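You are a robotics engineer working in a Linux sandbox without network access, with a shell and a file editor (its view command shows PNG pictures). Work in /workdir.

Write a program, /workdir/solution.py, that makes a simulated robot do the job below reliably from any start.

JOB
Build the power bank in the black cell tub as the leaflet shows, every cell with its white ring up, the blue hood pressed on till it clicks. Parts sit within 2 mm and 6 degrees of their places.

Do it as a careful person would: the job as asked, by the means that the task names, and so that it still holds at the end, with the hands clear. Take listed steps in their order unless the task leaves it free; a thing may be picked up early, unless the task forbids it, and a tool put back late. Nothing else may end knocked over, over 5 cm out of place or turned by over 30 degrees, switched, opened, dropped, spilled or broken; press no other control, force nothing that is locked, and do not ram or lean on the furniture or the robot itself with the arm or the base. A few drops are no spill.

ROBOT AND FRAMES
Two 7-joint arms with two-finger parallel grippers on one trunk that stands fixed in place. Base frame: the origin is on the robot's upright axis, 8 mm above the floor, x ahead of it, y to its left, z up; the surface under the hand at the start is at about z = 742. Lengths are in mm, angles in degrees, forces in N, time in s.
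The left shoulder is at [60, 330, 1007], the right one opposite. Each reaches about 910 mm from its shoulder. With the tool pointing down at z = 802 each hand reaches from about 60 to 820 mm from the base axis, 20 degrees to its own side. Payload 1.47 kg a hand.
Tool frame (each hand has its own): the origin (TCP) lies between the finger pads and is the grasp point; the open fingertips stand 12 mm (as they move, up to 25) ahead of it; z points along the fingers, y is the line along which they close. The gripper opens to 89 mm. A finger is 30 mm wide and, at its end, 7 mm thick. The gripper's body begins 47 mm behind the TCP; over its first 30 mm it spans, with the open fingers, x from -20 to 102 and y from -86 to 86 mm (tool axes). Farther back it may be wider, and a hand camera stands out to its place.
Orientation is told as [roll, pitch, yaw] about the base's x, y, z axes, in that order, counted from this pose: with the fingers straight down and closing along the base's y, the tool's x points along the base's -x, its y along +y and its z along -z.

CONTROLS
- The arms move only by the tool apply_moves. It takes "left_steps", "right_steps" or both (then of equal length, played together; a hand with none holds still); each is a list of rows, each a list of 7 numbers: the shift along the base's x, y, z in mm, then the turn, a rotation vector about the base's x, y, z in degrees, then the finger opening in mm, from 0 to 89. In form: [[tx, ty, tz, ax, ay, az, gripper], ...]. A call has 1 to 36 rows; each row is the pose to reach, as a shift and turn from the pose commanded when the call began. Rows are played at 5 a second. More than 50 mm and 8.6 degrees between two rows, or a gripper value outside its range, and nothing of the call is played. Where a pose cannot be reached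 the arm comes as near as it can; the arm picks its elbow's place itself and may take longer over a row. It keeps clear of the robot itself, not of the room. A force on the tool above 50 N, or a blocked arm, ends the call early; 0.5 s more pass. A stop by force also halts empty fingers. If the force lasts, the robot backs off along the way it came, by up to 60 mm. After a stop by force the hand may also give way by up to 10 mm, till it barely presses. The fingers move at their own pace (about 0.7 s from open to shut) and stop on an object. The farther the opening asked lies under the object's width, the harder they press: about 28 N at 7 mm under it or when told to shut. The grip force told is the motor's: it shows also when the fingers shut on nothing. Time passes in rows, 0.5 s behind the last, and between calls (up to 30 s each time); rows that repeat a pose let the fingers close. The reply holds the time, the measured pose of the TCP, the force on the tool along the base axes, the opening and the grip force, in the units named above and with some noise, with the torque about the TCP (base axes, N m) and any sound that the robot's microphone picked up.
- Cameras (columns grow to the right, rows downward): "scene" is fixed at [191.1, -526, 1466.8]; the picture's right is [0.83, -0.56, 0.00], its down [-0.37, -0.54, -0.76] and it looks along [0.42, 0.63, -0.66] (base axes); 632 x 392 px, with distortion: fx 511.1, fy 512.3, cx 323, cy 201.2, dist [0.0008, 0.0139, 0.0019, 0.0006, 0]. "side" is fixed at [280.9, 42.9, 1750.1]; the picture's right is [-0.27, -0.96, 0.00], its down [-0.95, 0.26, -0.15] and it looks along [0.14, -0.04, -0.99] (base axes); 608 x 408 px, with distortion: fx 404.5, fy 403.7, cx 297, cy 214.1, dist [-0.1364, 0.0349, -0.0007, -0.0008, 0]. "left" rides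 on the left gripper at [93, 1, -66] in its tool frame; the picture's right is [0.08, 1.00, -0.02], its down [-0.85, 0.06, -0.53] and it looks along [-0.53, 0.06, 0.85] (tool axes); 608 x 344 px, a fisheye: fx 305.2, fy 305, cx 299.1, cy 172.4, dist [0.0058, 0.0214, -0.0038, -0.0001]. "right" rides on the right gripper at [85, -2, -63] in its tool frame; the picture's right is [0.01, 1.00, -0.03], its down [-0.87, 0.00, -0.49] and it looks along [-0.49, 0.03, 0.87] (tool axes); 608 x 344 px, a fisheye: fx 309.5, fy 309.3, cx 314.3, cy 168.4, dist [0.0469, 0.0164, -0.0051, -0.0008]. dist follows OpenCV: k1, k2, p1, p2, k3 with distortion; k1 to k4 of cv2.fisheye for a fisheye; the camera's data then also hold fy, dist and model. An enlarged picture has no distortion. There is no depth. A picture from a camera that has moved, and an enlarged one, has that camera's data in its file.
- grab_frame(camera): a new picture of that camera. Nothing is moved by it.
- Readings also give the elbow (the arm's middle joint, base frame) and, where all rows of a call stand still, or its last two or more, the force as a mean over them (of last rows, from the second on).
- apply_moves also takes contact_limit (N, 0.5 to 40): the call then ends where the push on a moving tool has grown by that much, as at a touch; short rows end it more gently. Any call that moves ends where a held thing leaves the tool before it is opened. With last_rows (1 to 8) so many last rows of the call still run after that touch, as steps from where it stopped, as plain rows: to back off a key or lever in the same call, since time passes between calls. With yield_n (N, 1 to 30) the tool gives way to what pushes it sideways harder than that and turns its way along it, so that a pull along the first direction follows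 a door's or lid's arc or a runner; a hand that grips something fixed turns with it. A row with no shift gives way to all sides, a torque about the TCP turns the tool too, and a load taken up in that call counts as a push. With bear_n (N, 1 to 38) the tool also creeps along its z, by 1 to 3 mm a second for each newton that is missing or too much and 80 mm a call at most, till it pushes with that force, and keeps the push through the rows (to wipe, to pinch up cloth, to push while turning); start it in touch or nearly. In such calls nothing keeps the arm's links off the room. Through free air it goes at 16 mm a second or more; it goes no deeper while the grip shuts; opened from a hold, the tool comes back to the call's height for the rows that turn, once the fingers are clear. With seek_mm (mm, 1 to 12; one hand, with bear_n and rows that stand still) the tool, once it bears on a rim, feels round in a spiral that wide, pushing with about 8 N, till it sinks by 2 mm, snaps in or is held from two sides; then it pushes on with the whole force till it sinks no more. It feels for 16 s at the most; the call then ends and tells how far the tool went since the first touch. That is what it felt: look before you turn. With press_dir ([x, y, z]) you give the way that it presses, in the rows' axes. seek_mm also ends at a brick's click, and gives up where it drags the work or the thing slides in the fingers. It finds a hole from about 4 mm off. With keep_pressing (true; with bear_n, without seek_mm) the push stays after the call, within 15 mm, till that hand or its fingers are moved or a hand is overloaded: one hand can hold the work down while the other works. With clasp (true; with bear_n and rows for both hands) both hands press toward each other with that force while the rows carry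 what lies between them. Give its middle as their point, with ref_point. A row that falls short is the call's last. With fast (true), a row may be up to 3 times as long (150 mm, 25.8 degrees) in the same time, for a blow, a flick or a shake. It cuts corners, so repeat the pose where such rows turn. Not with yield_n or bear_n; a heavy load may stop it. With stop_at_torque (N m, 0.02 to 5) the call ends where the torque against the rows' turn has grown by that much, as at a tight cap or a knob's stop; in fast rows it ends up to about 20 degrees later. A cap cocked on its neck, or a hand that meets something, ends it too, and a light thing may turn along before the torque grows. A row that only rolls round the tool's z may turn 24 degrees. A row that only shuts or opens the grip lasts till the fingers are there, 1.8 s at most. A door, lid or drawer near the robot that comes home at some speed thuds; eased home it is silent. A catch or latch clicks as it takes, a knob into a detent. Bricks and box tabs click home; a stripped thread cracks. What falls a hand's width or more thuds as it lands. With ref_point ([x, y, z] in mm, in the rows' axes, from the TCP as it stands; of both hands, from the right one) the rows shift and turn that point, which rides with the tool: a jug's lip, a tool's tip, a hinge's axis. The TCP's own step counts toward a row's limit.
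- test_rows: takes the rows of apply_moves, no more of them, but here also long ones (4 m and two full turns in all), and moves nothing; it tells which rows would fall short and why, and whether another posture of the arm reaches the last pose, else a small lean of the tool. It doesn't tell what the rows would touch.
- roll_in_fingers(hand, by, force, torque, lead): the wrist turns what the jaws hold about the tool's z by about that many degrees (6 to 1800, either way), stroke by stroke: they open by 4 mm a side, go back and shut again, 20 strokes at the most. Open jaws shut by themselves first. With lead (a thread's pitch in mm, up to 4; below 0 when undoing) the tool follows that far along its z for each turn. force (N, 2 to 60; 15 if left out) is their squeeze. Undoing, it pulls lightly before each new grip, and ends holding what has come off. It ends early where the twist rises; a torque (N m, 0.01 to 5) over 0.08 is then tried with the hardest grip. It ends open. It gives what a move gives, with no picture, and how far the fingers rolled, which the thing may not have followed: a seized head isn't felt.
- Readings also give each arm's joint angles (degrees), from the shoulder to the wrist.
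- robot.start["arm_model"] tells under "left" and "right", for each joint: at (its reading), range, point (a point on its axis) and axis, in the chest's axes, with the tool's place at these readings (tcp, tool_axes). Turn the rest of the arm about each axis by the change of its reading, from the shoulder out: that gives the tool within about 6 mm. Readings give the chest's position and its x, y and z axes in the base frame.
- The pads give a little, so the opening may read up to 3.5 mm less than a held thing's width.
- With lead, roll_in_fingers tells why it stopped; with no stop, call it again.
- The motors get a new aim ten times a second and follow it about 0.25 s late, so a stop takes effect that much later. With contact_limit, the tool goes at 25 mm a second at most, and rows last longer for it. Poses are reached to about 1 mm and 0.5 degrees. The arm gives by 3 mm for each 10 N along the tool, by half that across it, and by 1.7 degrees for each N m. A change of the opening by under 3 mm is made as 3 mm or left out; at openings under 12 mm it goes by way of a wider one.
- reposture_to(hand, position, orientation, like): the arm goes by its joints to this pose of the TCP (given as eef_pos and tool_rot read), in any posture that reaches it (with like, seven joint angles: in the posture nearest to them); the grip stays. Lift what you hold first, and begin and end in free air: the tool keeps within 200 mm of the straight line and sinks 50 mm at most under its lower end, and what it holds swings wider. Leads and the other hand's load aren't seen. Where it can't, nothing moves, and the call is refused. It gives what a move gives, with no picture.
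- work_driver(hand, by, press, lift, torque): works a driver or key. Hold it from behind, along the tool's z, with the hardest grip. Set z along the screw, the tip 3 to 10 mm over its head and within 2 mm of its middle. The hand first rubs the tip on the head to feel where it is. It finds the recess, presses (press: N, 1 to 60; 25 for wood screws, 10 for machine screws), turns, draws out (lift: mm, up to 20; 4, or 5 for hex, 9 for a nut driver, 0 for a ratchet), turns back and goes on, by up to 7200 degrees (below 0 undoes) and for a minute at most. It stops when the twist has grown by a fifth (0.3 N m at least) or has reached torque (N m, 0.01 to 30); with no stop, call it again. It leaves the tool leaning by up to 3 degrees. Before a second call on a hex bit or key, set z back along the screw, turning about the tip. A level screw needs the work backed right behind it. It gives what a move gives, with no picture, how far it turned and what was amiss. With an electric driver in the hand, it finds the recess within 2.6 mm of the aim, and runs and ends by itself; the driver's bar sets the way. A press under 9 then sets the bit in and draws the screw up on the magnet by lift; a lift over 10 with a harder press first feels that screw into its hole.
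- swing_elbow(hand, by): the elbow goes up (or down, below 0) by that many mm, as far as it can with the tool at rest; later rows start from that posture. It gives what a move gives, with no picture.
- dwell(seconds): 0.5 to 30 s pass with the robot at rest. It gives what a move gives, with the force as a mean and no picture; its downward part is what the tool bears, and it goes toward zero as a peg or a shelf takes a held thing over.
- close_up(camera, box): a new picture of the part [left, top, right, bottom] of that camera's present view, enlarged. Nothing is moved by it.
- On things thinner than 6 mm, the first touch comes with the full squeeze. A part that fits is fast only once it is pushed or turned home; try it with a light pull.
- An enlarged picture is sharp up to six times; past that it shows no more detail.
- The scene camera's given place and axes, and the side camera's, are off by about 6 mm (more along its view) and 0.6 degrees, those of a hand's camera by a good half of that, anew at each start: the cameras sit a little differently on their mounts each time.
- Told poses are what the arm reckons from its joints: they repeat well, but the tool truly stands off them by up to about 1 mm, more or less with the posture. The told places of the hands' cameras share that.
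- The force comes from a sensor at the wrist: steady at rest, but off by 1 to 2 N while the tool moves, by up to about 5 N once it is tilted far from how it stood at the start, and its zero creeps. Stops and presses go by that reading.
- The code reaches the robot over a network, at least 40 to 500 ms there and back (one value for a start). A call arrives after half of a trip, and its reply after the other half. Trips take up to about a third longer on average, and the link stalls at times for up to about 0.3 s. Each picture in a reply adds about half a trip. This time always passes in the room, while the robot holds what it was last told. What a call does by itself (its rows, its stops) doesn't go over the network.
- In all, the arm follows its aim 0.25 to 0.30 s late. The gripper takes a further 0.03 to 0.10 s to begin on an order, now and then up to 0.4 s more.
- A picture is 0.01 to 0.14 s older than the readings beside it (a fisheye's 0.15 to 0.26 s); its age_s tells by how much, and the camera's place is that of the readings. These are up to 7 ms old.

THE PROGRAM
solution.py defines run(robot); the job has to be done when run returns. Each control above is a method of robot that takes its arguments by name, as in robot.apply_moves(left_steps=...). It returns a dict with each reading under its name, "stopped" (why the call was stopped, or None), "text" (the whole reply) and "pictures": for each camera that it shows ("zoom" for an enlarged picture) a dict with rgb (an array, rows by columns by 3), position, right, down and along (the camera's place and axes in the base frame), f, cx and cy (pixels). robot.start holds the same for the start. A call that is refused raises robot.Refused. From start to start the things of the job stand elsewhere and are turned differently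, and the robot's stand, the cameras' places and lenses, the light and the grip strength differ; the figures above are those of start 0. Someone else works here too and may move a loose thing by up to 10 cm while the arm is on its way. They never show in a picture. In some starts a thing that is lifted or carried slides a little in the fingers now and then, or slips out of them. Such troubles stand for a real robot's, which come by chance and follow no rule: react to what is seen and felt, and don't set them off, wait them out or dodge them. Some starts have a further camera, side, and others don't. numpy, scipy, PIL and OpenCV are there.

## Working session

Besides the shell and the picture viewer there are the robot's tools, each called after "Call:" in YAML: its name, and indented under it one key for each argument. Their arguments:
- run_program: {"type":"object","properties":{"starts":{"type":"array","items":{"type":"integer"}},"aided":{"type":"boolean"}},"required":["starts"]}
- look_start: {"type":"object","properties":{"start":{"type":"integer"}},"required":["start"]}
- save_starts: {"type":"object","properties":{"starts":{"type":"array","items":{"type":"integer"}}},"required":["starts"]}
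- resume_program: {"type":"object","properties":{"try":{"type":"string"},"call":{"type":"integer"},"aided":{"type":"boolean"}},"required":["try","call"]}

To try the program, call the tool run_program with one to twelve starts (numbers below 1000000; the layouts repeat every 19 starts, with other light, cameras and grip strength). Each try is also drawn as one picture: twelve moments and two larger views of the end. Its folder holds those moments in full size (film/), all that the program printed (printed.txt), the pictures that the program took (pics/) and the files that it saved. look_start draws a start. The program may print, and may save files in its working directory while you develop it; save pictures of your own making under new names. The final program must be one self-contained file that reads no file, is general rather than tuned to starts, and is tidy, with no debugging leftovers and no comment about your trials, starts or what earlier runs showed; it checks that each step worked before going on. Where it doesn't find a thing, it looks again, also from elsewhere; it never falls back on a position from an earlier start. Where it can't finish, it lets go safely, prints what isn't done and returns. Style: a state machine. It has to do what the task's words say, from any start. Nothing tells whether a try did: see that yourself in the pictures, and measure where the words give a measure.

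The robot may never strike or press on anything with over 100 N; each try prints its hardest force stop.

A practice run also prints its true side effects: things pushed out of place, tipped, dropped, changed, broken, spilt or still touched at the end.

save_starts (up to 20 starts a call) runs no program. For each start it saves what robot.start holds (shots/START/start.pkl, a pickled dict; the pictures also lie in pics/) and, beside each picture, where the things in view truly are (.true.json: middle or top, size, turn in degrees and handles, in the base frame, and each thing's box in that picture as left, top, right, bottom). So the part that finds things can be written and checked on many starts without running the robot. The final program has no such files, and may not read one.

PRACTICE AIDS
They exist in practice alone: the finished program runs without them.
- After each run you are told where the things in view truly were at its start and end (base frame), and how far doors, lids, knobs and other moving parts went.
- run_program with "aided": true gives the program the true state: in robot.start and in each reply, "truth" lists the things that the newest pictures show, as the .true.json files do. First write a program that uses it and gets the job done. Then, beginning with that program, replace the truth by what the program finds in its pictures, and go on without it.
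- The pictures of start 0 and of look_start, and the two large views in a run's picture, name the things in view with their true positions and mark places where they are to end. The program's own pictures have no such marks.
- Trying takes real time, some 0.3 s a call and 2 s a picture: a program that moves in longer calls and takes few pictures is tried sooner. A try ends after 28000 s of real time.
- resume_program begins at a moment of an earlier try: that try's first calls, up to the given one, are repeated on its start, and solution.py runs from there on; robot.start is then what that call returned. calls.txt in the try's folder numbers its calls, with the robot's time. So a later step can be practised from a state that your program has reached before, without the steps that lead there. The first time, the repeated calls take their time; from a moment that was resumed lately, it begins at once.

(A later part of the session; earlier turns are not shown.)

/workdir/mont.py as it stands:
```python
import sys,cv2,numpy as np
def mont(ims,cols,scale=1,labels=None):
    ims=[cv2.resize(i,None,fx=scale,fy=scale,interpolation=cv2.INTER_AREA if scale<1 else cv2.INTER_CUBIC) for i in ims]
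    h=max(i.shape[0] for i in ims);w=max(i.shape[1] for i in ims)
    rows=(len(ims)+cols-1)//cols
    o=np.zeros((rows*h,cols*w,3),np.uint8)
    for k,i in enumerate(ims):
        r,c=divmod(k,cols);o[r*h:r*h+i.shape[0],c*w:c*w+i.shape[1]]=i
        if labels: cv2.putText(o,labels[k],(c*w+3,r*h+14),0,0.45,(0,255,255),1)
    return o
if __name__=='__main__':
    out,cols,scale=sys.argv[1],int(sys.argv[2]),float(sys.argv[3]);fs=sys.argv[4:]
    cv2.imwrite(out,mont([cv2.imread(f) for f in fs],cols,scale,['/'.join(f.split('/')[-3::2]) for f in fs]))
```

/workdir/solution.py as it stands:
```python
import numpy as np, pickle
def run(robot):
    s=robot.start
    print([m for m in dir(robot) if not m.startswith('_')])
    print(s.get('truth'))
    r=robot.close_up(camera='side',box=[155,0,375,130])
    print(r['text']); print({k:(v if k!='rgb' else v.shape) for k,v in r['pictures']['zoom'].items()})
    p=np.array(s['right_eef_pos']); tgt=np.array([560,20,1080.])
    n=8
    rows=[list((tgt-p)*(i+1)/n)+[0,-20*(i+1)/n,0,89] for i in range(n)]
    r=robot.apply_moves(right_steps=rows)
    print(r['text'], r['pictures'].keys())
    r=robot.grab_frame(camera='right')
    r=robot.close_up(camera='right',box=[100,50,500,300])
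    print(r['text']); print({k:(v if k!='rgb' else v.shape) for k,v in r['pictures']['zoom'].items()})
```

View /tmp/m.png

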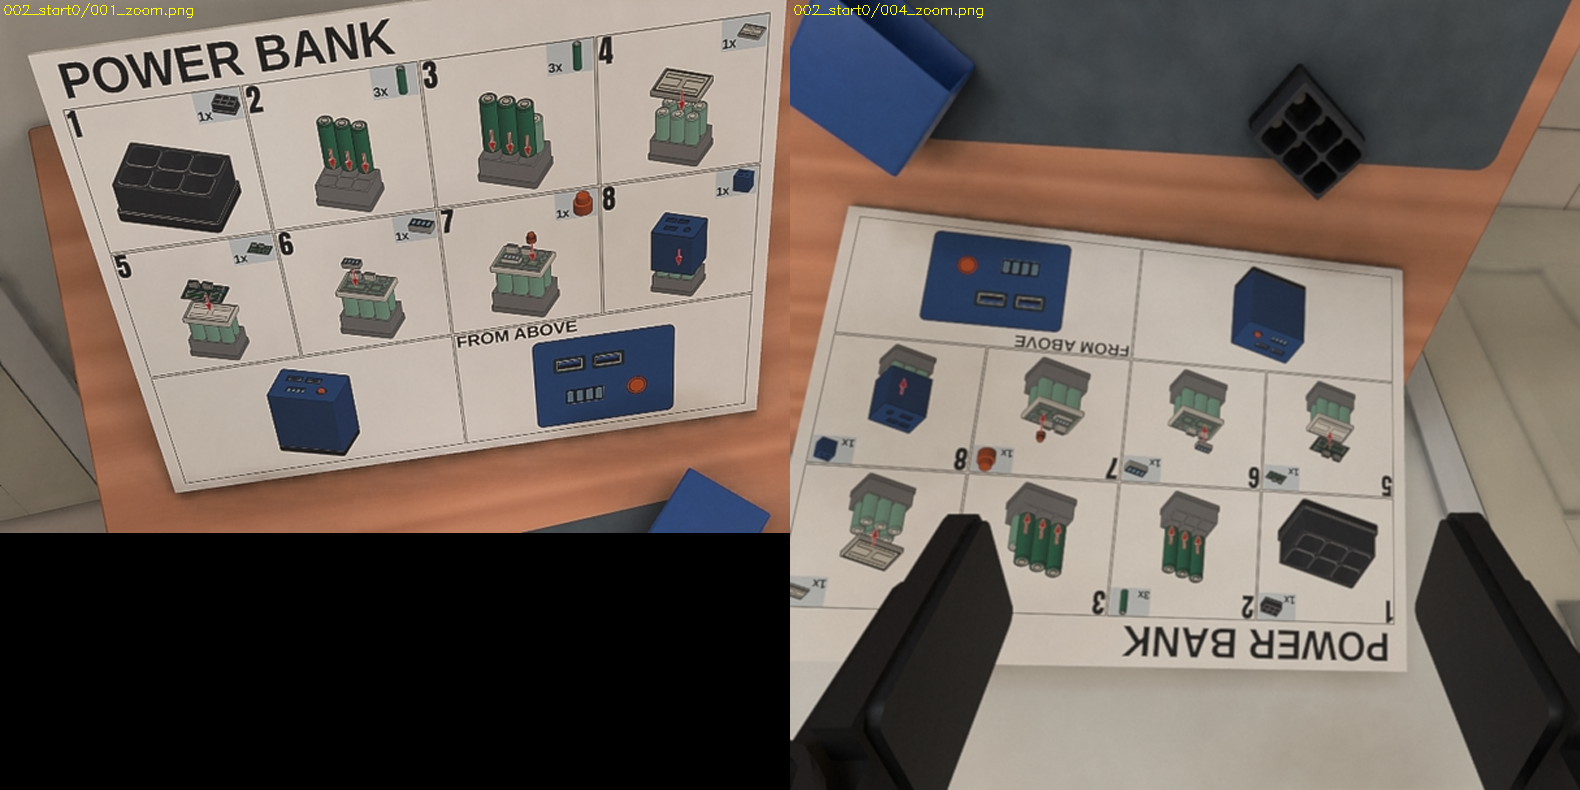

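```bash
cd /workdir; cat > xlib.py <<'E'
import numpy as np, cv2, pickle
from scipy.spatial.transform import Rotation as Ro
R0=np.diag([-1.,1,-1])
def rpy(a): return Ro.from_euler('xyz',a,degrees=True).as_matrix()@R0
def Rz(a): return Ro.from_euler('z',a,degrees=True).as_matrix()
class X:
    def __init__(s,robot):
        s.r=robot; s.last=robot.start; s.g={'left':89,'right':89}
        s.cmd={h:(np.array(s.last[h+'_eef_pos'],float),rpy(s.last[h+'_tool_rot'])) for h in('left','right')}
        s.cam={}
        for h in('left','right'):
            c=robot.start['pictures'].get(h) or robot.grab_frame(camera=h)['pictures'][h]
            p,R=s.cmd[h]
            s.cam[h]=(R.T@(c['position']-p),R.T@np.array([c['right'],c['down'],c['along']]).T,c)
        s.T=robot.start.get('truth'); s.shots={}
    def t(s,n): return [t for t in s.T if n in t['name']]
    def pose(s,h): return np.array(s.last[h+'_eef_pos'],float),rpy(s.last[h+'_tool_rot'])
    def move(s,h,p=None,R=None,g=None,v=45,w=8,hold=0,**kw):
        p0,Ra=s.cmd[h]
        p=p0 if p is None else np.array(p,float); R=Ra if R is None else R
        if g is not None: s.g[h]=g
        rv=Ro.from_matrix(R@Ra.T).as_rotvec(degrees=True)
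        n=int(max(1,np.ceil(np.linalg.norm(p-p0)/v),np.ceil(np.linalg.norm(rv)/w)))
        n=min(n,36-hold)
        rows=[[*map(float,(p-p0)*(i+1)/n),*map(float,rv*(i+1)/n),float(s.g[h])] for i in range(n)]
        rows+=[rows[-1]]*hold
        s.last=s.r.apply_moves(**{h+'_steps':rows},**kw)
        s.cmd[h]=(p,R)
        if s.last['stopped']:
            print('stopped',s.last['stopped']); s.cmd[h]=s.pose(h)
        e=s.pose(h)[0]-p
        if np.linalg.norm(e)>2: print('off',e.round(1))
        return s.last
    def aim(s,h,P,R,d,side=0):
        t,C,c=s.cam[h]
        a=np.radians(side)
        ray=R@C@np.array([0,-np.sin(a),np.cos(a)])
        return np.array(P)-ray*d-R@t
    def zoom(s,h,P,size,name=None):
        t,C,c=s.cam[h]; p,R=s.pose(h)
        q=(R@C).T@(np.array(P)-p-R@t)
        K=np.array([[c['f'],0,c['cx']],[0,c['fy'],c['cy']],[0,0,1.]])
        u=cv2.fisheye.projectPoints(q.reshape(1,1,3),np.zeros(3),np.zeros(3),K,np.array(c['dist'],float))[0].ravel()
        r=size/2/np.linalg.norm(q)*c['f']
        box=[max(0,u[0]-r),max(0,u[1]-r),min(608,u[0]+r),min(344,u[1]+r)]
        o=s.r.close_up(camera=h,box=[int(round(b)) for b in box])
        z=o['pictures']['zoom']; z['tool']=(p,R); z['box']=box; z['hand']=h
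        if name:
            cv2.imwrite(name+'.png',z['rgb'][...,::-1]); s.shots[name]=z
        return z
    def save(s): pickle.dump(s.shots,open('shots.pkl','wb'))
E
cat xlib.py > solution.py; cat >> solution.py <<'E'
def run(robot):
    x=X(robot); h='right'
    x.move(h,[560,-30,1080],rpy([0,-25,0]))
    r=robot.grab_frame(camera=h)
    for i,b in enumerate([[200,120,270,190],[255,120,325,190],[305,120,375,190],[355,120,425,190],[185,165,255,235],[370,170,450,250]]):
        pass
    for i,b in enumerate([[180,22,228,62],[315,5,355,45],[195,58,229,92],[240,53,274,87],[284,46,318,80],[328,42,362,76],[298,70,352,115],[222,85,258,121]]):
        z=robot.close_up(camera='side',box=b)['pictures']['zoom']; cv2.imwrite(f'leaf{i}.png',z['rgb'][...,::-1]); print(z['rgb'].shape,z['f'])
    for n,size in [('tub',100),('frame',90),('power board',80),('gauge',36),('button',30),('round cell',80)]:
        t=x.t(n)[-1]; P=np.array(t['centre'])
        for k,(rot,side) in enumerate([([0,25,0],0),([0,-15,30],0)]):
            R=rpy(rot); p=x.aim(h,P,R,190 if k==0 else 200,side+8*k); p[2]=max(p[2],850)
            x.move(h,p,R,hold=1)
            x.zoom(h,P,size,n.split()[-1]+str(k))
    t=x.t('hood')[0]; P=np.array(t['centre'])
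    for k,rot in enumerate([[0,-25,-47],[0,-25,40],[0,-25,133]]):
        R=rpy(rot); p=x.aim(h,P,R,210,5); p[2]=max(p[2],860)
        x.move(h,p+[0,0,60],R)
        if k==2: R=rpy([0,-5,133]); p=x.aim(h,P,R,210,0)
        x.move(h,p,R,hold=1); print(x.last['text'].split('\n')[-3])
        x.zoom(h,P,120,'hood'+str(k))
    x.save()
E
```

```text
(no output)
```

Call:
run_program:
  starts: [0]
  aided: true

```text
start 0: the program ran to its end; ended at 44 s after 43 calls; force stops 0; side effects: none; picture: runs/003_start0/film.png
truly, at the start (base frame, mm): black cell tub middle [608.0, 87.0, 757.0], turned 49.0 degrees; green round cell middle [342.0, 144.0, 781.0], turned -13.0 degrees; green round cell middle [341.0, 95.0, 781.0], turned -177.0 degrees; green round cell middle [391.0, 143.0, 781.0], turned 111.0 degrees; green round cell middle [390.0, 94.0, 781.0], turned 145.0 degrees; green round cell middle [439.0, 142.0, 781.0], turned -88.0 degrees; green round cell middle [439.0, 93.0, 781.0], turned 118.0 degrees; white contact frame middle [344.0, -8.0, 753.0], turned 93.0 degrees; power board middle [416.0, -35.0, 761.0], turned -97.0 degrees; charge gauge middle [471.0, -18.0, 759.0], turned -97.0 degrees; orange push button middle [465.0, -67.0, 762.0], turned 152.0 degrees; blue hood middle [572.0, -183.0, 767.0], turned 43.0 degrees; grey board rest middle [410.0, -34.0, 749.0], turned -97.0 degrees; grey cell rack middle [390.0, 119.0, 752.0], turned -91.0 degrees
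truly, at the end (base frame, mm): black cell tub middle [608.0, 87.0, 757.0], turned 49.0 degrees; green round cell middle [342.0, 144.0, 781.0], turned -13.0 degrees; green round cell middle [341.0, 95.0, 781.0], turned -177.0 degrees; green round cell middle [391.0, 143.0, 781.0], turned 111.0 degrees; green round cell middle [390.0, 94.0, 781.0], turned 145.0 degrees; green round cell middle [439.0, 142.0, 781.0], turned -88.0 degrees; green round cell middle [439.0, 93.0, 781.0], turned 118.0 degrees; white contact frame middle [344.0, -8.0, 753.0], turned 93.0 degrees; power board middle [416.0, -35.0, 761.0], turned -97.0 degrees; charge gauge middle [471.0, -18.0, 759.0], turned -97.0 degrees; orange push button middle [465.0, -67.0, 762.0], turned 152.0 degrees; blue hood middle [572.0, -183.0, 767.0], turned 43.0 degrees; grey board rest middle [410.0, -34.0, 749.0], turned -97.0 degrees; leaflet middle [800.0, -49.0, 885.0], turned -97.0 degrees; grey cell rack middle [390.0, 119.0, 752.0], turned -91.0 degrees
(410, 608, 3) 3704.6
(410, 608, 3) 3728.2
(410, 608, 3) 4521.6
(410, 608, 3) 4568.4
(410, 608, 3) 4592.2
(410, 608, 3) 4521.6
(410, 608, 3) 3512.8
(410, 608, 3) 4408.6
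off [-28.9 -37.8  75.7]
off [-29.2 -38.2  75.9]
off [-29.5 -37.8  76. ]
off [-29.6 -38.2  76.3]
off [-29.2 -38.   75.7]
off [-28.8 -38.4  75.9]
off [-28.6 -38.   75.5]
off [-29.1 -38.   75.8]
off [-29.2 -38.1  76.4]
off [-28.9 -38.3  75.8]
off [-29.5 -38.3  75.4]
off [-28.7 -37.7  76.2]
off [-28.6 -38.5  76.2]
off [-29.4 -38.5  75.5]
right joints allow a turn about the tool's z of: [240.0, -100.0]
off [-29.5 -38.6  75.2]
off [-29.4 -38.5  75.9]
right joints allow a turn about the tool's z of: [360.0, 0.0]
off [-102.3  -39.8   20.3]
off [-102.9  -40.5   19.9]
right joints allow a turn about the tool's z of: [350.0, -10.0]
```

```bash
cd /workdir; R=runs/003_start0; python3 mont.py /tmp/m.png 3 0.85 $R/leaf{0,1,2,3,4,5,6,7}.png; python3 mont.py /tmp/m2.png 3 0.85 $R/{tub0,tub1,frame0,frame1,board0,board1}.png
```

```text
(no output)
```

View /tmp/m.png

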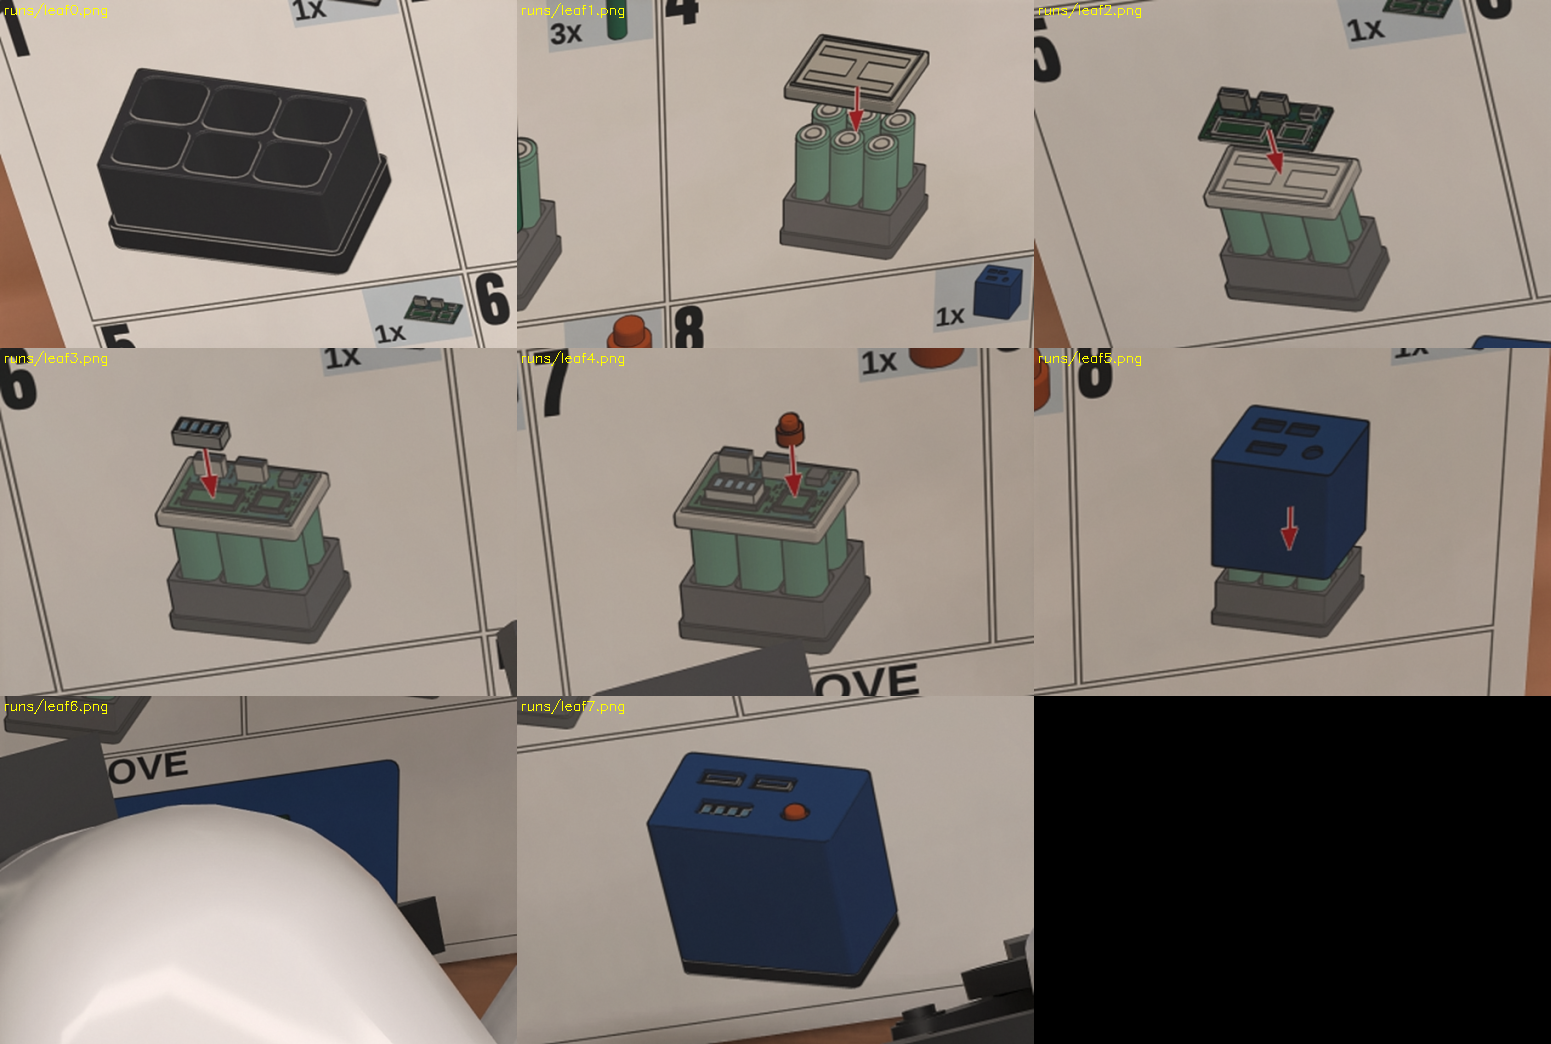

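View /tmp/m2.png

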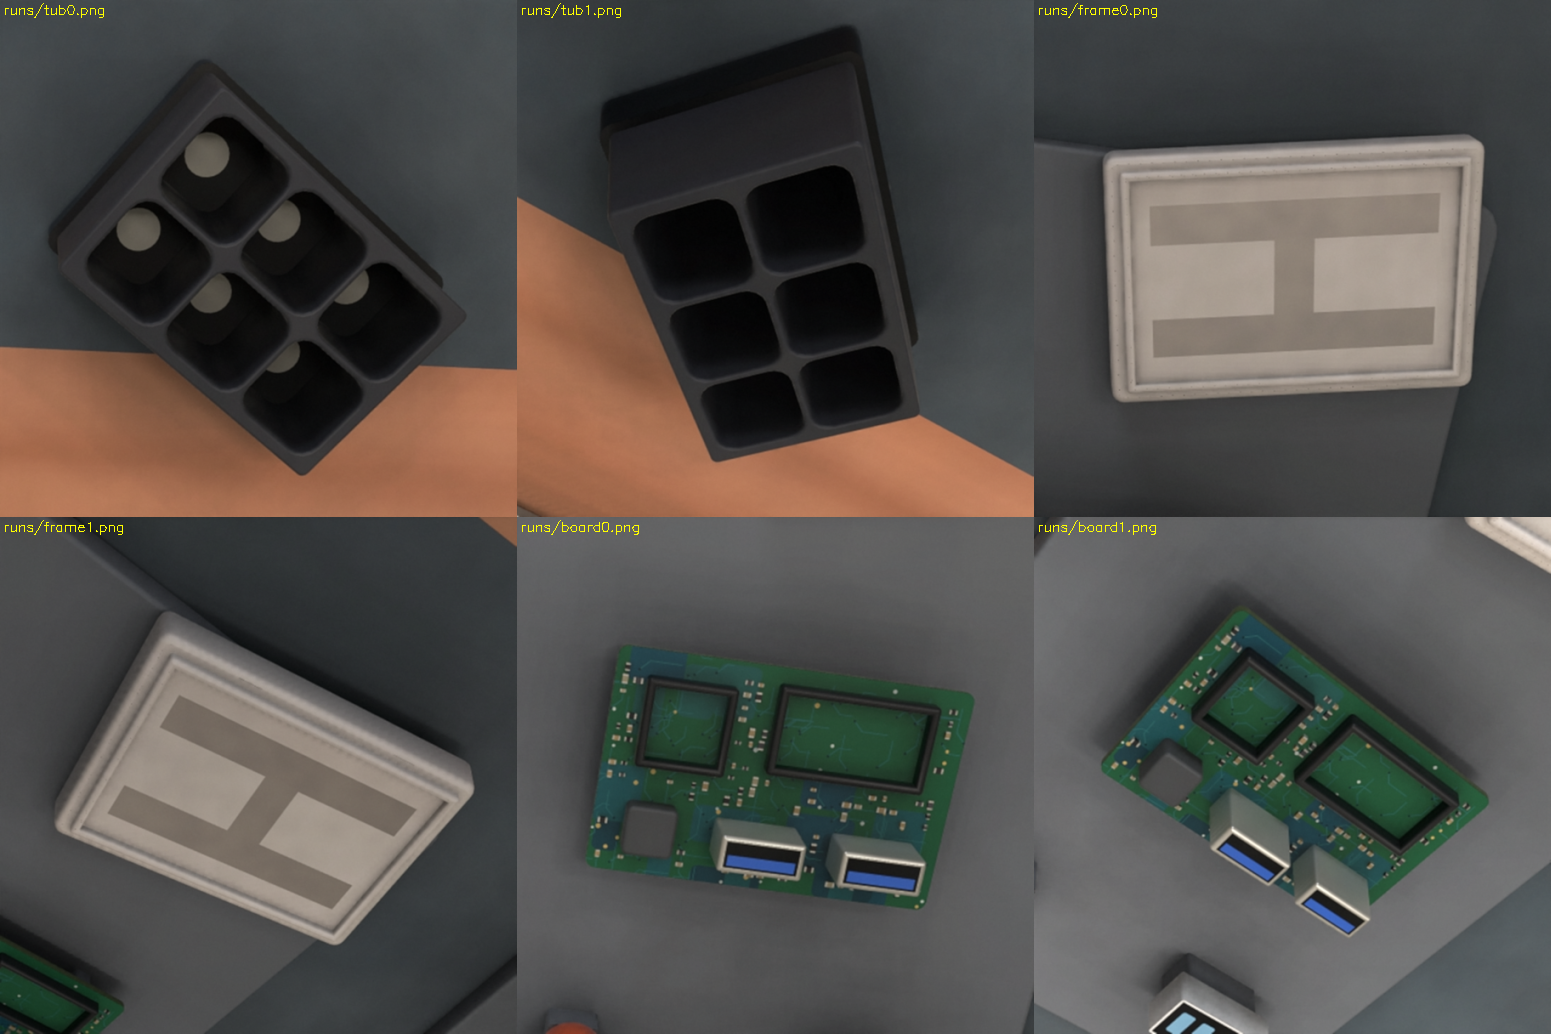

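```bash
cd /workdir; R=runs/003_start0; python3 mont.py /tmp/m.png 3 0.75 $R/{gauge0,gauge1,button0,button1,cell0,cell1,hood0,hood1,hood2}.png
```

```text
(no output)
```

View /tmp/m.png

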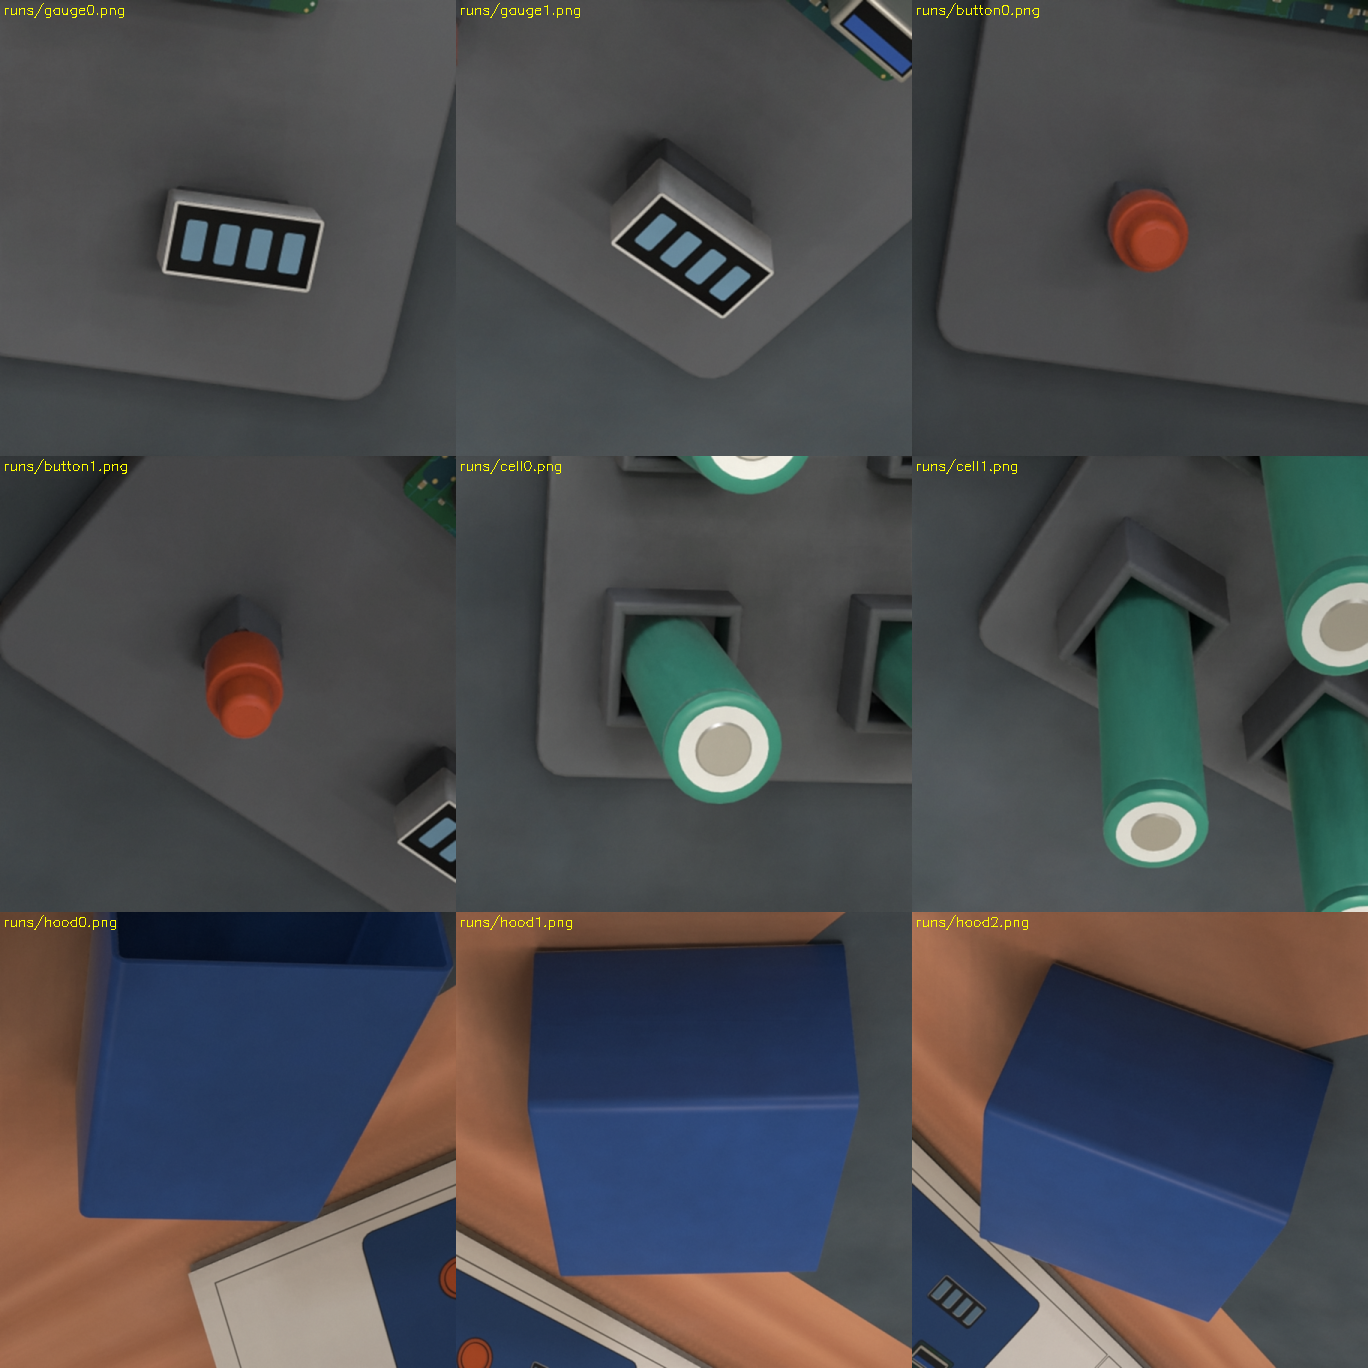

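View /workdir/runs/003_start0/film.png

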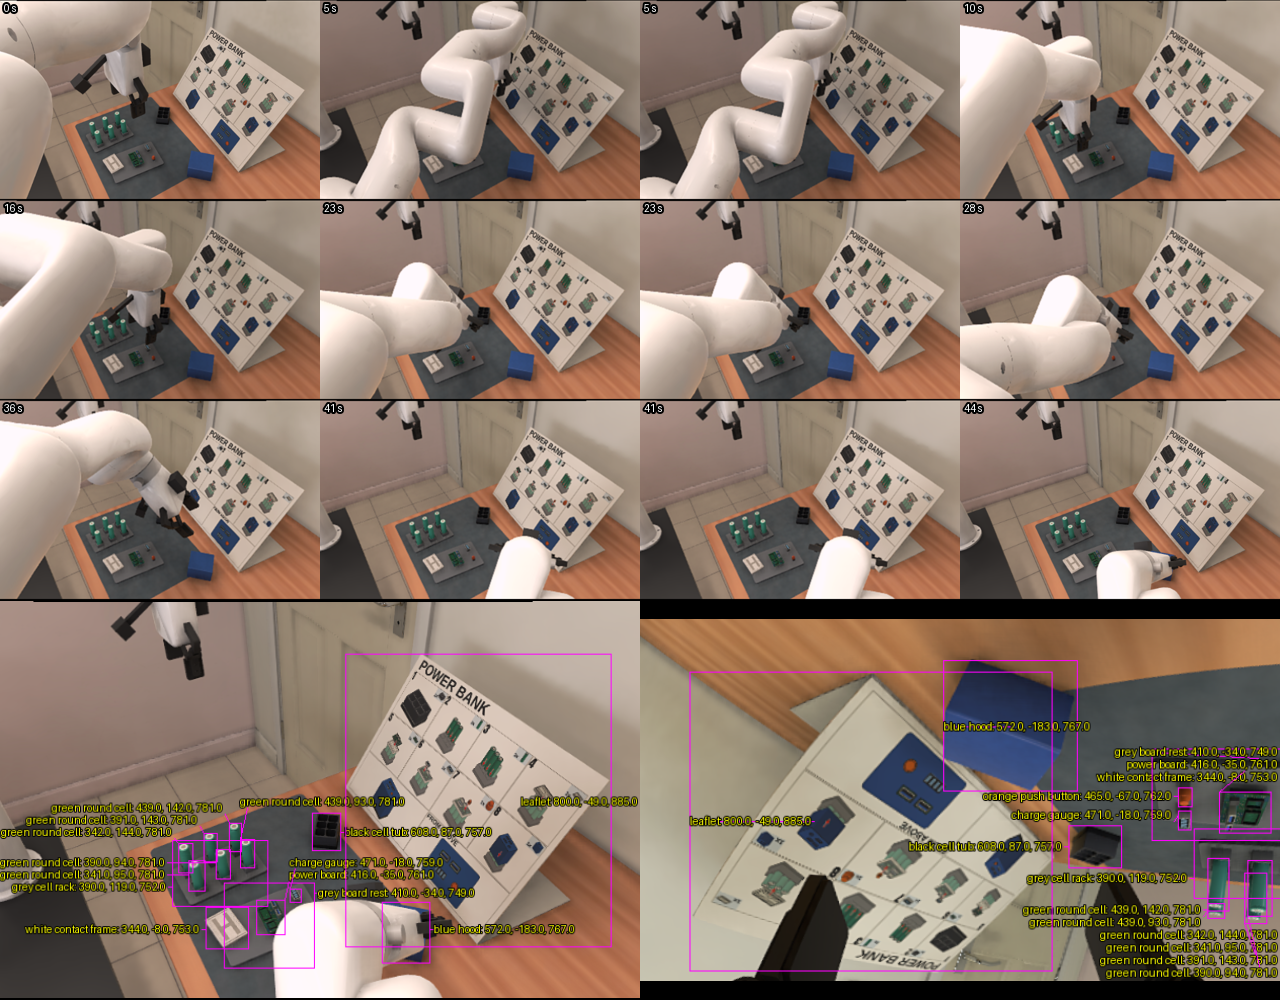

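```bash
cd /workdir; sed -i "s/if np.linalg.norm(e)>2: print('off',e.round(1))/if np.linalg.norm(e)>3: print('off',e.round(1)); s.cmd[h]=s.pose(h)/" xlib.py
cat xlib.py > solution.py; cat >> solution.py <<'E'
def run(robot):
    x=X(robot); h='right'
    x.move(h,[400,-300,900],rpy([0,0,0]))
    def e(): 
        p,R=x.pose(h); return (p-x.cmd[h][0]).round(2), Ro.from_matrix(R@x.cmd[h][1].T).as_rotvec(degrees=True).round(2), x.last['time_s']
    print(e())
    for d in [[0,0,0]]*2+[[.2,0,0]]*4+[[-.2,0,0]]*4+[[0,.5,0]]*2+[[0,0,-5]]*3+[[0,0,-20],[0,0,20],[0,0,-20],[30,0,0],[-30,0,0]]:
        x.move(h,x.cmd[h][0]+d); print(d,e())
    print(robot.test_rows(right_steps=[[600,0,0,0,0,0,89]]))
    print(robot.test_rows(right_steps=[[0,0,0,0,0,120,89]]))
    print(robot.test_rows(right_steps=[[0,0,0,0,0,-120,89]]))
    # fingers
    x.move(h,[400,-330,900])
    for g in [89,60,40,20,0]:
        x.move(h,g=g,hold=2); print(g,x.last['right_grip_width'])
        z=robot.grab_frame(camera=h)['pictures'][h]; cv2.imwrite(f'fin{g}.png',z['rgb'][...,::-1])
    # touch
    for g in [89,75,60,45,30,15,0]:
        x.move(h,[400,-330,785],g=g,hold=2)
        r=x.move(h,[400,-330,745],v=2,contact_limit=3)
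        print(g,r['right_grip_width'],r['right_eef_pos'],r['right_contact_force'],r['time_s'])
        if g==0: print(r['text'])
        r=robot.dwell(seconds=0.5); print('   ',r['right_eef_pos'],r['right_contact_force'])
    x.move(h,[450,-100,950],rpy([0,0,0]),g=89)
    x.move('left',[450,230,1000],rpy([-75,0,0])@Rz(90),hold=1)
    for k,(yaw,g) in enumerate([(0,89),(-90,89),(-90,20)]):
        x.move(h,None,rpy([0,0,yaw]),g=g,hold=2)
        x.zoom('left',[450,-100,1030],330,f'grip{k}'); x.shots[f'grip{k}']['other']=x.pose(h)
    x.save()
E
```

```text
(no output)
```

Call:
run_program:
  starts: [0]

```text
start 0: the program ran to its end; ended at 83 s after 64 calls; force stops 0; side effects: none; picture: runs/004_start0/film.png
truly, at the start (base frame, mm): black cell tub middle [608.0, 87.0, 757.0], turned 49.0 degrees; green round cell middle [342.0, 144.0, 781.0], turned -13.0 degrees; green round cell middle [341.0, 95.0, 781.0], turned -177.0 degrees; green round cell middle [391.0, 143.0, 781.0], turned 111.0 degrees; green round cell middle [390.0, 94.0, 781.0], turned 145.0 degrees; green round cell middle [439.0, 142.0, 781.0], turned -88.0 degrees; green round cell middle [439.0, 93.0, 781.0], turned 118.0 degrees; white contact frame middle [344.0, -8.0, 753.0], turned 93.0 degrees; power board middle [416.0, -35.0, 761.0], turned -97.0 degrees; charge gauge middle [471.0, -18.0, 759.0], turned -97.0 degrees; orange push button middle [465.0, -67.0, 762.0], turned 152.0 degrees; blue hood middle [572.0, -183.0, 767.0], turned 43.0 degrees; grey board rest middle [410.0, -34.0, 749.0], turned -97.0 degrees; grey cell rack middle [390.0, 119.0, 752.0], turned -91.0 degrees
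truly, at the end (base frame, mm): black cell tub middle [608.0, 87.0, 757.0], turned 49.0 degrees; green round cell middle [342.0, 144.0, 781.0], turned -13.0 degrees; green round cell middle [341.0, 95.0, 781.0], turned -177.0 degrees; green round cell middle [391.0, 143.0, 781.0], turned 111.0 degrees; green round cell middle [390.0, 94.0, 781.0], turned 145.0 degrees; green round cell middle [439.0, 142.0, 781.0], turned -88.0 degrees; green round cell middle [439.0, 93.0, 781.0], turned 118.0 degrees; white contact frame middle [344.0, -8.0, 753.0], turned 93.0 degrees; power board middle [416.0, -35.0, 761.0], turned -97.0 degrees; charge gauge middle [471.0, -18.0, 759.0], turned -97.0 degrees; orange push button middle [465.0, -67.0, 762.0], turned 152.0 degrees; blue hood middle [572.0, -183.0, 767.0], turned 43.0 degrees; grey board rest middle [410.0, -34.0, 749.0], turned -97.0 degrees; grey cell rack middle [390.0, 119.0, 752.0], turned -91.0 degrees; leaflet middle [800.0, -49.0, 885.0], turned -97.0 degrees
[ 0.4  0.5 14.4]
75 75.6 [400.4, -329.5, 759.4] [0.4, 0.0, 0.5] 42.4
    [400.3, -329.6, 759.4] [0.5, 0.1, 0.6]
stopped stopped in row 13 (right hand): the force on the tool changed by as much as was asked; the commanded pose now lies on the row's line, as far along as the tool got
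off [-0.2  0.6 18.5]
60 59.7 [399.8, -329.4, 763.5] [0.1, 0.0, 0.7] 48.0
    [399.7, -329.4, 763.5] [0.4, -0.1, 0.5]
stopped stopped in row 11 (right hand): the force on the tool changed by as much as was asked; the commanded pose now lies on the row's line, as far along as the tool got
off [-0.4 -0.3 20.6]
45 44.4 [399.6, -330.3, 765.6] [-0.1, -0.2, 1.3] 53.3
    [399.6, -330.3, 765.6] [0.4, 0.2, 0.1]
stopped stopped in row 11 (right hand): the force on the tool changed by as much as was asked; the commanded pose now lies on the row's line, as far along as the tool got
off [ 0.4 -0.3 22.2]
30 29.7 [400.4, -330.3, 767.2] [0.5, -0.2, 0.9] 58.5
    [400.4, -330.2, 767.2] [0.4, -0.1, 0.3]
stopped stopped in row 11 (right hand): the force on the tool changed by as much as was asked; the commanded pose now lies on the row's line, as far along as the tool got
off [-0.4  0.2 22.3]
15 14.4 [399.6, -329.8, 767.3] [0.3, 0.3, 0.4] 63.7
    [399.6, -329.8, 767.3] [0.4, 0.0, 0.4]
stopped stopped in row 11 (right hand): the force on the tool changed by as much as was asked; the commanded pose now lies on the row's line, as far along as the tool got
off [ 0.3  0.5 21.5]
0 0.0 [400.3, -329.5, 766.5] [0.0, 0.1, 0.5] 69.1
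time_s: 69.1
left_eef_pos: [472.8, 357.5, 1043.6]
left_tool_rot: [0.0, 0.0, 0.0]
left_contact_force: [-0.6, 0.4, 0.0]
left_wrist_torque: [-0.06, -0.1, 0.0]
left_grip_width: 88.8
left_grasp_force: 0.1
left_joint angles: [75.0, -35.0, -61.2, 115.9, -30.3, 83.7, -157.5]
left_elbow: [66.0, 483.9, 1262.0]
right_eef_pos: [400.3, -329.5, 766.5]
right_tool_rot: [0.0, 0.0, 0.0]
right_contact_force: [0.0, 0.1, 0.5]
right_wrist_torque: [-0.03, 0.04, -0.01]
right_grip_width: 0.0
right_grasp_force: 22.5
right_joint angles: [93.5, -16.6, -99.7, 153.7, -36.4, 28.4, -153.5]
right_elbow: [117.0, -419.0, 1284.9]
right joints allow a turn about the tool's z of: [350.0, -40.0]
chest position: [0.1, -0.2, 1006.8]
chest axes: [[1.0, 0.0, 0.0], [0.0, 1.0, 0.0], [0.0, 0.0, 1.0]]
stopped in row 11 (right hand): the force on the tool changed by as much as was asked; the commanded pose now lies on the row's line, as far along as the tool got
    [400.3, -329.6, 766.5] [0.2, 0.3, 0.0]
off [ 9.5 53.7 19.6]
```

```bash
cd /workdir; R=runs/004_start0; grep -v "^left_\|^chest" $R/printed.txt | cut -c1-420|head -75; python3 mont.py /tmp/m.png 3 0.85 $R/{grip0,grip1,grip2,fin89,fin40,fin0}.png
```

```text
(array([0.1, 0.7, 0.9]), array([0., 0., 0.]), 2.6)
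[0, 0, 0] (array([-0.8, -0.4, -0.4]), array([ 0. ,  0. , -0.1]), 4.2)
[0, 0, 0] (array([-0.6, -0.2, -0.2]), array([0., 0., 0.]), 5.1)
[0.2, 0, 0] (array([-0.9, -0.3, -0.3]), array([0., 0., 0.]), 6.0)
[0.2, 0, 0] (array([ 0.5,  0. , -0.2]), array([ 0. ,  0. , -0.1]), 6.8)
[0.2, 0, 0] (array([ 0.2,  0. , -0.2]), array([0., 0., 0.]), 7.7)
[0.2, 0, 0] (array([ 0. ,  0. , -0.2]), array([ 0. ,  0. , -0.1]), 8.5)
[-0.2, 0, 0] (array([ 0.2,  0. , -0.2]), array([0., 0., 0.]), 9.4)
[-0.2, 0, 0] (array([ 0.4,  0. , -0.2]), array([0., 0., 0.]), 10.3)
[-0.2, 0, 0] (array([ 0.6,  0. , -0.2]), array([0., 0., 0.]), 11.1)
[-0.2, 0, 0] (array([-0.5, -0.5, -0.4]), array([0., 0., 0.]), 12.0)
[0, 0.5, 0] (array([-0.1,  0. , -0.1]), array([0., 0., 0.]), 12.9)
[0, 0.5, 0] (array([-0.2, -0.6, -0.1]), array([0., 0., 0.]), 13.7)
[0, 0, -5] (array([-0.3, -0.3, -0.1]), array([0., 0., 0.]), 14.8)
[0, 0, -5] (array([ 0.2, -0.2, -0.2]), array([ 0. ,  0. , -0.1]), 15.7)
[0, 0, -5] (array([ 0.6, -0.1, -0.2]), array([0., 0., 0.]), 16.5)
[0, 0, -20] (array([-0.3, -0.3,  0.7]), array([0. , 0.1, 0. ]), 17.5)
[0, 0, 20] (array([-0.5, -0.3,  0.4]), array([ 0.1, -0.1, -0.1]), 18.3)
[0, 0, -20] (array([-0.1, -0.3,  0.3]), array([0. , 0.1, 0. ]), 19.2)
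[30, 0, 0] (array([ 0.2, -0.1, -0.3]), array([ 0. ,  0.1, -0.1]), 20.0)
[-30, 0, 0] (array([ 0.1, -0.2,  0.3]), array([ 0. , -0.1,  0. ]), 20.9)
{'stopped': None, 'text': 'right hand would fall short: row 1 (row 1: the arm is stretched; short by 226.0 mm and 0.0 degrees; no clear posture reaches the last pose from here)', 'right hand would fall short': 'row 1 (row 1: the arm is stretched; short by 226.0 mm and 0.0 degrees; no clear posture reaches the last pose from here)', 'pictures': {}}
{'stopped': None, 'text': 'right hand would fall short: row 1 (row 1: joint 2, 7 at its end (1 is at the shoulder); short by 1.0 mm and 59.0 degrees; another posture of the arm reaches the last pose)', 'right hand would fall short': 'row 1 (row 1: joint 2, 7 at its end (1 is at the shoulder); short by 1.0 mm and 59.0 degrees; another posture of the arm reaches the last pose)', 'pictures': {}}
{'stopped': None, 'text': 'every row is in reach', 'every row is in reach': '', 'pictures': {}}
89 88.8
60 60.0
40 39.9
20 20.1
0 0.0
stopped stopped in row 17 (right hand): the force on the tool changed by as much as was asked; the commanded pose now lies on the row's line, as far along as the tool got
off [-0.2 -1.   9.7]
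89 88.8 [399.8, -331.0, 754.7] [0.2, -0.2, 1.2] 36.4
    [399.7, -330.9, 754.8] [0.6, -0.4, 0.9]
stopped stopped in row 14 (right hand): the force on the tool changed by as much as was asked; the commanded pose now lies on the row's line, as far along as the tool got
off [ 0.4  0.5 14.4]
75 75.6 [400.4, -329.5, 759.4] [0.4, 0.0, 0.5] 42.4
    [400.3, -329.6, 759.4] [0.5, 0.1, 0.6]
stopped stopped in row 13 (right hand): the force on the tool changed by as much as was asked; the commanded pose now lies on the row's line, as far along as the tool got
off [-0.2  0.6 18.5]
60 59.7 [399.8, -329.4, 763.5] [0.1, 0.0, 0.7] 48.0
    [399.7, -329.4, 763.5] [0.4, -0.1, 0.5]
stopped stopped in row 11 (right hand): the force on the tool changed by as much as was asked; the commanded pose now lies on the row's line, as far along as the tool got
off [-0.4 -0.3 20.6]
45 44.4 [399.6, -330.3, 765.6] [-0.1, -0.2, 1.3] 53.3
    [399.6, -330.3, 765.6] [0.4, 0.2, 0.1]
stopped stopped in row 11 (right hand): the force on the tool changed by as much as was asked; the commanded pose now lies on the row's line, as far along as the tool got
off [ 0.4 -0.3 22.2]
30 29.7 [400.4, -330.3, 767.2] [0.5, -0.2, 0.9] 58.5
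    [400.4, -330.2, 767.2] [0.4, -0.1, 0.3]
stopped stopped in row 11 (right hand): the force on the tool changed by as much as was asked; the commanded pose now lies on the row's line, as far along as the tool got
off [-0.4  0.2 22.3]
15 14.4 [399.6, -329.8, 767.3] [0.3, 0.3, 0.4] 63.7
    [399.6, -329.8, 767.3] [0.4, 0.0, 0.4]
stopped stopped in row 11 (right hand): the force on the tool changed by as much as was asked; the commanded pose now lies on the row's line, as far along as the tool got
off [ 0.3  0.5 21.5]
0 0.0 [400.3, -329.5, 766.5] [0.0, 0.1, 0.5] 69.1
time_s: 69.1
right_eef_pos: [400.3, -329.5, 766.5]
right_tool_rot: [0.0, 0.0, 0.0]
right_contact_force: [0.0, 0.1, 0.5]
right_wrist_torque: [-0.03, 0.04, -0.01]
right_grip_width: 0.0
right_grasp_force: 22.5
right_joint angles: [93.5, -16.6, -99.7, 153.7, -36.4, 28.4, -153.5]
right_elbow: [117.0, -419.0, 1284.9]
right joints allow a turn about the tool's z of: [350.0, -40.0]
stopped in row 11 (right hand): the force on the tool changed by as much as was asked; the commanded pose now lies on the row's line, as far along as the tool got
    [400.3, -329.6, 766.5] [0.2, 0.3, 0.0]
off [ 9.5 53.7 19.6]
```

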